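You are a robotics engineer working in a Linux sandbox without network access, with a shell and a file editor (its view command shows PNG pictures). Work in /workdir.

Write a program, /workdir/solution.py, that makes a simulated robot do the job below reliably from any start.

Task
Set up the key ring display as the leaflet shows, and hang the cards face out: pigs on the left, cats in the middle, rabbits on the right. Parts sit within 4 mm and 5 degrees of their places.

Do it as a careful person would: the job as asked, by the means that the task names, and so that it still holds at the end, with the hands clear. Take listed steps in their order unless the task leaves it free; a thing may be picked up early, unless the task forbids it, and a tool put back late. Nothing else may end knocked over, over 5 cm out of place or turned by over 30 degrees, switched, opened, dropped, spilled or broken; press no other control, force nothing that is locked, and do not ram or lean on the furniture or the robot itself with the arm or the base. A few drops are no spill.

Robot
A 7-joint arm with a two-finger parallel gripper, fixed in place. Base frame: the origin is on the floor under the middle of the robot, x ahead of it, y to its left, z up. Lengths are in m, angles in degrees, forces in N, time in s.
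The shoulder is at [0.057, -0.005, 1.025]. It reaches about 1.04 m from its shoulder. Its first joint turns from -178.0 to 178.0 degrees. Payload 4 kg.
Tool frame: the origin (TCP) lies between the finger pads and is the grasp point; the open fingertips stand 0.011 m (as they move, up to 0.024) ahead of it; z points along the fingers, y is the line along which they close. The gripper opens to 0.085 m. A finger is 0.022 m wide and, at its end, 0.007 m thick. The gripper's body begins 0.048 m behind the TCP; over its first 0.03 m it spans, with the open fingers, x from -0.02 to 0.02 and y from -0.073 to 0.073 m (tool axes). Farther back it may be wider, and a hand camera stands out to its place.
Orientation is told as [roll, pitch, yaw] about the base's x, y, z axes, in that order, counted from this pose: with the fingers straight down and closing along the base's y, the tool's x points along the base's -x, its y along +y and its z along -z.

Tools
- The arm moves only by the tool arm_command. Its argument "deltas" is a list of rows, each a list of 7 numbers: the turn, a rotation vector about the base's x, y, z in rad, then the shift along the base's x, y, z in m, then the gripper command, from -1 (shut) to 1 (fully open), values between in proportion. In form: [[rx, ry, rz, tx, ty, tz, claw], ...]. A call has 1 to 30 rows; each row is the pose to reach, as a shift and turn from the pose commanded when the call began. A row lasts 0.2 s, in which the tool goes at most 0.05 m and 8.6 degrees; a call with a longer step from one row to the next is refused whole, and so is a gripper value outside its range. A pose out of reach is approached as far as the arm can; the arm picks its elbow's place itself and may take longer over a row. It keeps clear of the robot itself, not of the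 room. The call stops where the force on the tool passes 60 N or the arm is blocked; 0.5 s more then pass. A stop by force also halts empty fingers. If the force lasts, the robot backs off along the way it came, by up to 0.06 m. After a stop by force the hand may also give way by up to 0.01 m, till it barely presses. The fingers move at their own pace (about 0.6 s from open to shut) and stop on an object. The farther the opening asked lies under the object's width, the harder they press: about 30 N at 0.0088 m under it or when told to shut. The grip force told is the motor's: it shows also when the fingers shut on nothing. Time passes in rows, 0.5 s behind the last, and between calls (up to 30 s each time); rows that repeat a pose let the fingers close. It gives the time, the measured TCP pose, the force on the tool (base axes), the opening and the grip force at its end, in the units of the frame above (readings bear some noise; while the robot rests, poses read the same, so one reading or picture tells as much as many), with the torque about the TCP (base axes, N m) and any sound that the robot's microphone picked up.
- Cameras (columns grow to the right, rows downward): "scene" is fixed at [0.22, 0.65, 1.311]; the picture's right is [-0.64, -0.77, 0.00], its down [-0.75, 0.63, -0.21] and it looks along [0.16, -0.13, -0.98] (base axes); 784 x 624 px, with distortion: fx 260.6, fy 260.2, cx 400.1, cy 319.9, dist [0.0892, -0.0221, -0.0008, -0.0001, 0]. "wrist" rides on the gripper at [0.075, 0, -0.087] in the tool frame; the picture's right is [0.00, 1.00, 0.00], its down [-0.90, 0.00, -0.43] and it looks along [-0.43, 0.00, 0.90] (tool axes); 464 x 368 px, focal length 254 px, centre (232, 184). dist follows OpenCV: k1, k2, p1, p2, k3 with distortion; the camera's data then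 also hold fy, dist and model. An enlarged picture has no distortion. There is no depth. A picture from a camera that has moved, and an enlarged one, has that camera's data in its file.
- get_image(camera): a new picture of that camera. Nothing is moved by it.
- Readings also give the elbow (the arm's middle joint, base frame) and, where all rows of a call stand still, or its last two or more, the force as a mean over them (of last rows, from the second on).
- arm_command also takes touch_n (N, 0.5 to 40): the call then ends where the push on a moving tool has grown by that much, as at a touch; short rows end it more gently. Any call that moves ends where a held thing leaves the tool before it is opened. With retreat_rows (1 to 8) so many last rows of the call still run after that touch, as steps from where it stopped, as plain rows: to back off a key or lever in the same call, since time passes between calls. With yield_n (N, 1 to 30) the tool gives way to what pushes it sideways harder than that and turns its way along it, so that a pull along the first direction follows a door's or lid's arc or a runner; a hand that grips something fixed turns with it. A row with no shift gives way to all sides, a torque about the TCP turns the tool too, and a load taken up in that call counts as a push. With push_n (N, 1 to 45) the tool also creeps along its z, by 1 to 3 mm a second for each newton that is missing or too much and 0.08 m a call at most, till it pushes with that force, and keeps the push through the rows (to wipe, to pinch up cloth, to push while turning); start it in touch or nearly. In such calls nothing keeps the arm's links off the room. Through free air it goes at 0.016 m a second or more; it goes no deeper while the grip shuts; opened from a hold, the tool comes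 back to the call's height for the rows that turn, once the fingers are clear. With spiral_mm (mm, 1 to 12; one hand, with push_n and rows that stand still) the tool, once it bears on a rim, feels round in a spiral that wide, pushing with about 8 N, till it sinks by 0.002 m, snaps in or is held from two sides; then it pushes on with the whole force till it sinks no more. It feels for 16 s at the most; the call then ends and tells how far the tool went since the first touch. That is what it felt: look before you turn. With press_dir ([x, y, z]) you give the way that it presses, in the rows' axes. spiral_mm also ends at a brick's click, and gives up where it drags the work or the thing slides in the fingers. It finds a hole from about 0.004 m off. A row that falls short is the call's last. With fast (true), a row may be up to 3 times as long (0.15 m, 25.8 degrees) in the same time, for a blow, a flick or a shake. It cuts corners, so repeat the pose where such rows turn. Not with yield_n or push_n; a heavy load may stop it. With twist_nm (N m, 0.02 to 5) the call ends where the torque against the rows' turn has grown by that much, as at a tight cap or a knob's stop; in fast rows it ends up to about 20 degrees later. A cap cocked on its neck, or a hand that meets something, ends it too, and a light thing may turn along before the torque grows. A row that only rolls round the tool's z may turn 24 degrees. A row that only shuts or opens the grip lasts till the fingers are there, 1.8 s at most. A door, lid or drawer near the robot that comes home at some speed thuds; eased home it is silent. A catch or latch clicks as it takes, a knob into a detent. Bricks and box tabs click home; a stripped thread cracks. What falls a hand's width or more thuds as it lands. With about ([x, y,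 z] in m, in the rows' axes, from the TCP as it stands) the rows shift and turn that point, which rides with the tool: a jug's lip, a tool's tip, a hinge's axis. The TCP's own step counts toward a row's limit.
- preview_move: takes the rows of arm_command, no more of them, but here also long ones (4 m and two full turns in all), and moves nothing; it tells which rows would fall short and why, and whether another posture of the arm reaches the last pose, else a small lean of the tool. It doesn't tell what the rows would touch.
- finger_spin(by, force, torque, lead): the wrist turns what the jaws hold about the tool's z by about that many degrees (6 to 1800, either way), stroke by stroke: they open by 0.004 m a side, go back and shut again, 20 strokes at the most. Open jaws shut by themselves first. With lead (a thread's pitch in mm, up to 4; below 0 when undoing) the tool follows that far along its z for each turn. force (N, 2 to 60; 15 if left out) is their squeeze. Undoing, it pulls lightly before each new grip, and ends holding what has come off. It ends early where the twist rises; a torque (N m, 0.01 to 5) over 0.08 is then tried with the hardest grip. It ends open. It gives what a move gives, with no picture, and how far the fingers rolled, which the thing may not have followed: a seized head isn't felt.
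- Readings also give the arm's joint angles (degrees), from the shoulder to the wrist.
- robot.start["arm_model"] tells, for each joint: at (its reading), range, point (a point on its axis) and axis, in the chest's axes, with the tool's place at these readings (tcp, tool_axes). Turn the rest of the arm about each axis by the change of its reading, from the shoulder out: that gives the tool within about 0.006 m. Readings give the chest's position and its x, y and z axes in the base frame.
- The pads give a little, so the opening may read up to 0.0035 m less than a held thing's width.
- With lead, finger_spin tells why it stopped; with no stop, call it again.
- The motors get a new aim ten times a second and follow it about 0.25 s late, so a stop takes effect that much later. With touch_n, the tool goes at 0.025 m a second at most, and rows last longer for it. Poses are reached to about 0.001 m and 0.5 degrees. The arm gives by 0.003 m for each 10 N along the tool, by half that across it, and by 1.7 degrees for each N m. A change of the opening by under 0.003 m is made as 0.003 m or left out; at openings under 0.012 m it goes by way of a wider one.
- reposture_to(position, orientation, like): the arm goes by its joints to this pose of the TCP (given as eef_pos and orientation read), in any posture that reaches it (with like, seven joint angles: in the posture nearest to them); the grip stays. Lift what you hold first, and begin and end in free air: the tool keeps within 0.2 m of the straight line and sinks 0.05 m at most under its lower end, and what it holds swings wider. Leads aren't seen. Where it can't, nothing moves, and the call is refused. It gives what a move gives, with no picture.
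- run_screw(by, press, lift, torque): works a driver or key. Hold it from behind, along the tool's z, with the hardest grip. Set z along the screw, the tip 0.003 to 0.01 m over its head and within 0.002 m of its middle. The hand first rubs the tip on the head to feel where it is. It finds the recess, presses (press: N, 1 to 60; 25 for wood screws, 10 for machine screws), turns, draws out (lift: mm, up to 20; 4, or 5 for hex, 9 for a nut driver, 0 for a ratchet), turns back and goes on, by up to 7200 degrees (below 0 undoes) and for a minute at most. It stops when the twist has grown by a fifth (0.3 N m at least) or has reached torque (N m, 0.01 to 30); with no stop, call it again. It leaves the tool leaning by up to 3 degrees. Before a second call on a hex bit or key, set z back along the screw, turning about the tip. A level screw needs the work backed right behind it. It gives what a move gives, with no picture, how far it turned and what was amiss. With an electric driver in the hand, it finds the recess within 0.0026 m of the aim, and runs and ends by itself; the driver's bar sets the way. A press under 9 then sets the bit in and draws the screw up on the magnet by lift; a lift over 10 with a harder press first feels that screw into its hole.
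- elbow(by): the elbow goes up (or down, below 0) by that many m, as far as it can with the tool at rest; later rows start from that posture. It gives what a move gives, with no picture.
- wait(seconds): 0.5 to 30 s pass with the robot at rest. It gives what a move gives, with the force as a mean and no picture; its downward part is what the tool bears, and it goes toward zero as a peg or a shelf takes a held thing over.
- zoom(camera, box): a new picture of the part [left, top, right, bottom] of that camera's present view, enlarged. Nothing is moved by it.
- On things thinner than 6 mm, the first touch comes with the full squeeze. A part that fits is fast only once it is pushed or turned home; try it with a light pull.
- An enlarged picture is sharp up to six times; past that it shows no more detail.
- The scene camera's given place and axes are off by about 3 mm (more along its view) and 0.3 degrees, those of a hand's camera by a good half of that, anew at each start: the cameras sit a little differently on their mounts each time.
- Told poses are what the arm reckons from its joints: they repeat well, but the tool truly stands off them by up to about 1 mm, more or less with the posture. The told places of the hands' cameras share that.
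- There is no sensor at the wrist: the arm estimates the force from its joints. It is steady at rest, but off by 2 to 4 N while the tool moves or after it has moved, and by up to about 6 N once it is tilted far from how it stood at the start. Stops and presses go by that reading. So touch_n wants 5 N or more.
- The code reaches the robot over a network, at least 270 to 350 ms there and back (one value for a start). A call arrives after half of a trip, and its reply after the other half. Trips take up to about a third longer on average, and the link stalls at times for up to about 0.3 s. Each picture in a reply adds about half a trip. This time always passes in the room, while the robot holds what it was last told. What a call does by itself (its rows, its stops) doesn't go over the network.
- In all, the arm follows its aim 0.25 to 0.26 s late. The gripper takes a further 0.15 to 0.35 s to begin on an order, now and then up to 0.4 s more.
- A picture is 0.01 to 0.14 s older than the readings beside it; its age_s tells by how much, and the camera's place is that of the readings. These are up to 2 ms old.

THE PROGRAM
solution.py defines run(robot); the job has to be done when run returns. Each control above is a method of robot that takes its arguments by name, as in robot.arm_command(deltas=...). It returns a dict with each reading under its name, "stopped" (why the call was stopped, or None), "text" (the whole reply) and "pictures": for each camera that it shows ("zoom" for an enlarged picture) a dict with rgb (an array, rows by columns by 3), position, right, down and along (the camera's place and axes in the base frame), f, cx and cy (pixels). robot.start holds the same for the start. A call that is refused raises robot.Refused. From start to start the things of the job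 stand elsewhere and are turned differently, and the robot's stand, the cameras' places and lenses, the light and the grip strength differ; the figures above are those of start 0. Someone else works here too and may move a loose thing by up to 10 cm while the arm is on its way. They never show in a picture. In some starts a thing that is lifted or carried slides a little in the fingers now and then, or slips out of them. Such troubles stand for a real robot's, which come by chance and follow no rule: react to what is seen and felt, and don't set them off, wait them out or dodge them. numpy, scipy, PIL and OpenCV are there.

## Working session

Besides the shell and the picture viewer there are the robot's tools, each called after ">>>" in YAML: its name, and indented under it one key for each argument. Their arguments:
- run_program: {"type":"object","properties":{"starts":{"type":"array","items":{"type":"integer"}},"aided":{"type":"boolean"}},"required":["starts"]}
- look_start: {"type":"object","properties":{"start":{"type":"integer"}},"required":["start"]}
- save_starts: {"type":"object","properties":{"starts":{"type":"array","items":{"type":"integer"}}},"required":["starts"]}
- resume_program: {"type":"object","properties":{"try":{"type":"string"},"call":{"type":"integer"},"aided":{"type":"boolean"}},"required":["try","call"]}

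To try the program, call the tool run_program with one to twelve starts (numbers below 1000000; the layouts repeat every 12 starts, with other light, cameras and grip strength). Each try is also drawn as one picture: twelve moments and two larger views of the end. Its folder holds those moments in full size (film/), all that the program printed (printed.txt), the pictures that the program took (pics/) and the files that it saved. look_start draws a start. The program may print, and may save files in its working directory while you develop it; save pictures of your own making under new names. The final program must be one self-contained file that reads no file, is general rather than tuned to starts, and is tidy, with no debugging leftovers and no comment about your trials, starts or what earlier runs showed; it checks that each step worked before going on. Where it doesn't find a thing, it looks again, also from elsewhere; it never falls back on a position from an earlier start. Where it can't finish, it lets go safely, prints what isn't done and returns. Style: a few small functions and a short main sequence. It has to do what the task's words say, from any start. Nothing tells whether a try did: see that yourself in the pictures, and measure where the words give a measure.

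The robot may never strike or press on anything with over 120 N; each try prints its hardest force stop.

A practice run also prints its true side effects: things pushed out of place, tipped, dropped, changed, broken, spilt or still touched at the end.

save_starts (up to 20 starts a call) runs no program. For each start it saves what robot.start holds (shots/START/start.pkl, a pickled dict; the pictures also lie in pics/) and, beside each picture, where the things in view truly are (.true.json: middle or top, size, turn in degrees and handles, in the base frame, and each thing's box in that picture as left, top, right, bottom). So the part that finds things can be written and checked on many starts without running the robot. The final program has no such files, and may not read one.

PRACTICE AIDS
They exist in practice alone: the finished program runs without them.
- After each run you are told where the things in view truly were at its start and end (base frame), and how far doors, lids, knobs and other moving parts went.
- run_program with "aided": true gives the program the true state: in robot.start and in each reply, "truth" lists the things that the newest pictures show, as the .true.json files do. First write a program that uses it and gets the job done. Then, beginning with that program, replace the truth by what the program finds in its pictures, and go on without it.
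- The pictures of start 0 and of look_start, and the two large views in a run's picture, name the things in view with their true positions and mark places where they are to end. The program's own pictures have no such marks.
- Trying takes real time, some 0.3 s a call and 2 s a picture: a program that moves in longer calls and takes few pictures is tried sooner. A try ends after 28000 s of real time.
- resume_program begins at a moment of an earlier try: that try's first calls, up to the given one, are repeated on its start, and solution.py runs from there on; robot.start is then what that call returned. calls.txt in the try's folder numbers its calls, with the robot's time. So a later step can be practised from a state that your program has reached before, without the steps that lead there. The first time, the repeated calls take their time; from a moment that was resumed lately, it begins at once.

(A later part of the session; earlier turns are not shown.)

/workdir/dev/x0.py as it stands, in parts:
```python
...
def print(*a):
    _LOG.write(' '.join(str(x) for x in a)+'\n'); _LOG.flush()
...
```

View /workdir/tmp/a.png

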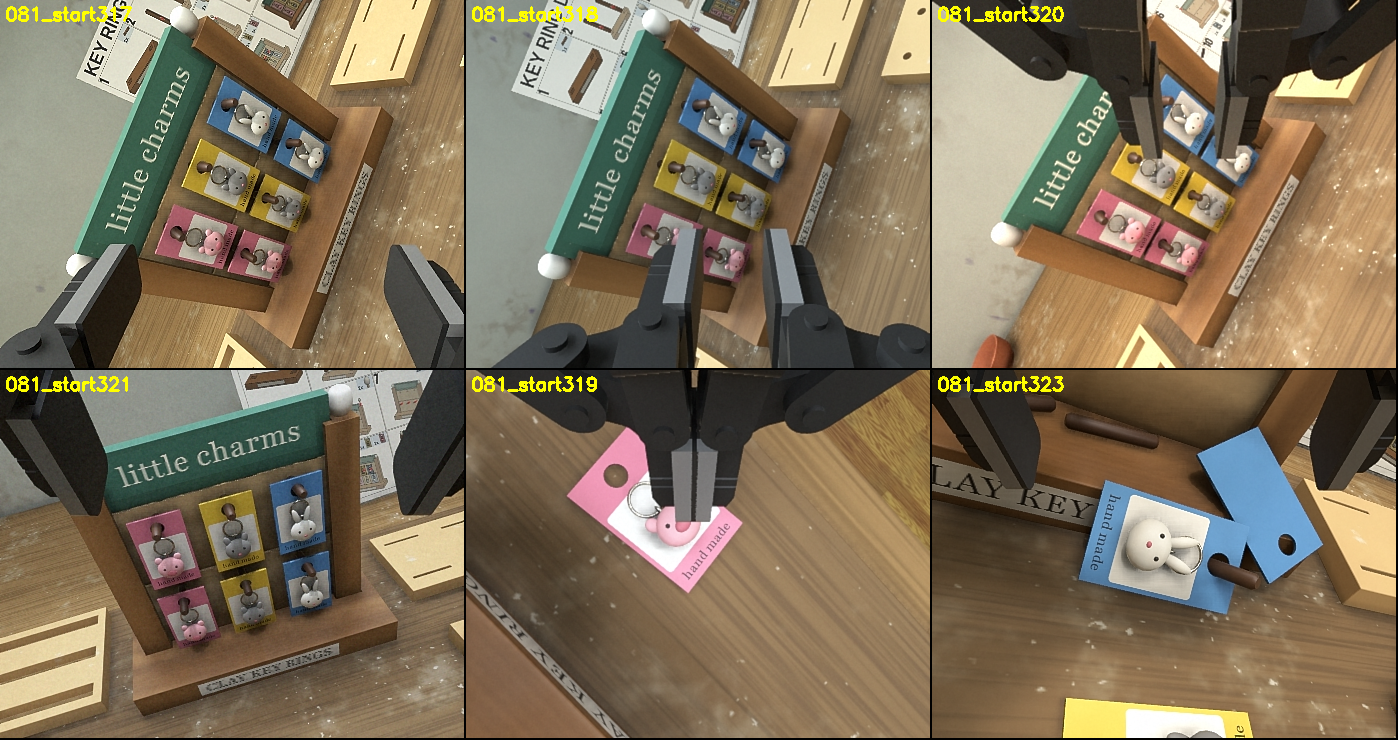

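```bash
cd /workdir && export OMP_NUM_THREADS=1 OPENBLAS_NUM_THREADS=1; cmp solution.py tmp/final_082.py && diff tmp/final_081.py solution.py; grep -n "FITLOG\|LOG(\|open(\|pickle\|truth\|print(\|imwrite\|imread" solution.py; mkdir -p /tmp/alone && cp solution.py /tmp/alone/ && cd /tmp/alone && python -c "import solution; print('imports alone:', callable(solution.run))"
```

```text
1457c1457
<     for panel, height, way_on in zip(panels, (85, 169), (20.5, 21.5)):
---
>     for panel, height, way_on in zip(panels, (85, 169), (20.5, 21)):
2543c2543,2544
<         """Move away a loose neighbour that keeps the hand from these things or from their goal, or else shove one of them."""
---
>         """Move away a loose neighbour that keeps the hand from these things or from their goal, or else shove one of them.
>         Gives whether either could be done."""
2552,2553c2553,2557
<         if not (any(self.park(other, zones) for other in culprits) or any(map(self.shove, culprits + nearest))):
<             raise Trouble(f"the {things[0].kind.shape.name} can't be reached")
---
>         return any(self.park(other, zones) for other in culprits) or any(map(self.shove, culprits + nearest))
> 
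>     def can_grip(self, thing):
>         ways = options(self.bench, self.camera, thing, place_of(self.bench, thing), GRIPS[thing.kind], False)
>         return np.isfinite(ways.costs.min())
2556c2560,2561
<         """Bring one of the things to a step's place, and clear the way if need be. Gives that thing."""
---
>         """Bring one of the things to a step's place, and clear the way if need be. Gives that thing. One that is only
>         to be laid ready may stay as it is for now, and is not shoved for mere want of room to turn it in."""
2563,2564c2568,2571
<             self.free(things, goal)
<         raise Trouble(f"the {step.kind.shape.name} can't be reached")
---
>             if to_last_rest and self.can_grip(things[0]) or not self.free(things, goal):
>                 break
>         if not to_last_rest:
>             raise Trouble(f"the {step.kind.shape.name} can't be reached")
2703:                print("The display is set up.")
2706:            print(f"Trouble with {len(hands.bench.placed)} of {len(STEPS)} parts in place: {trouble}")
2710:    print("Not done:", ", ".join(step.kind.shape.name for step in undone(hands.bench)) or "the last check of the display")
imports alone: True
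```

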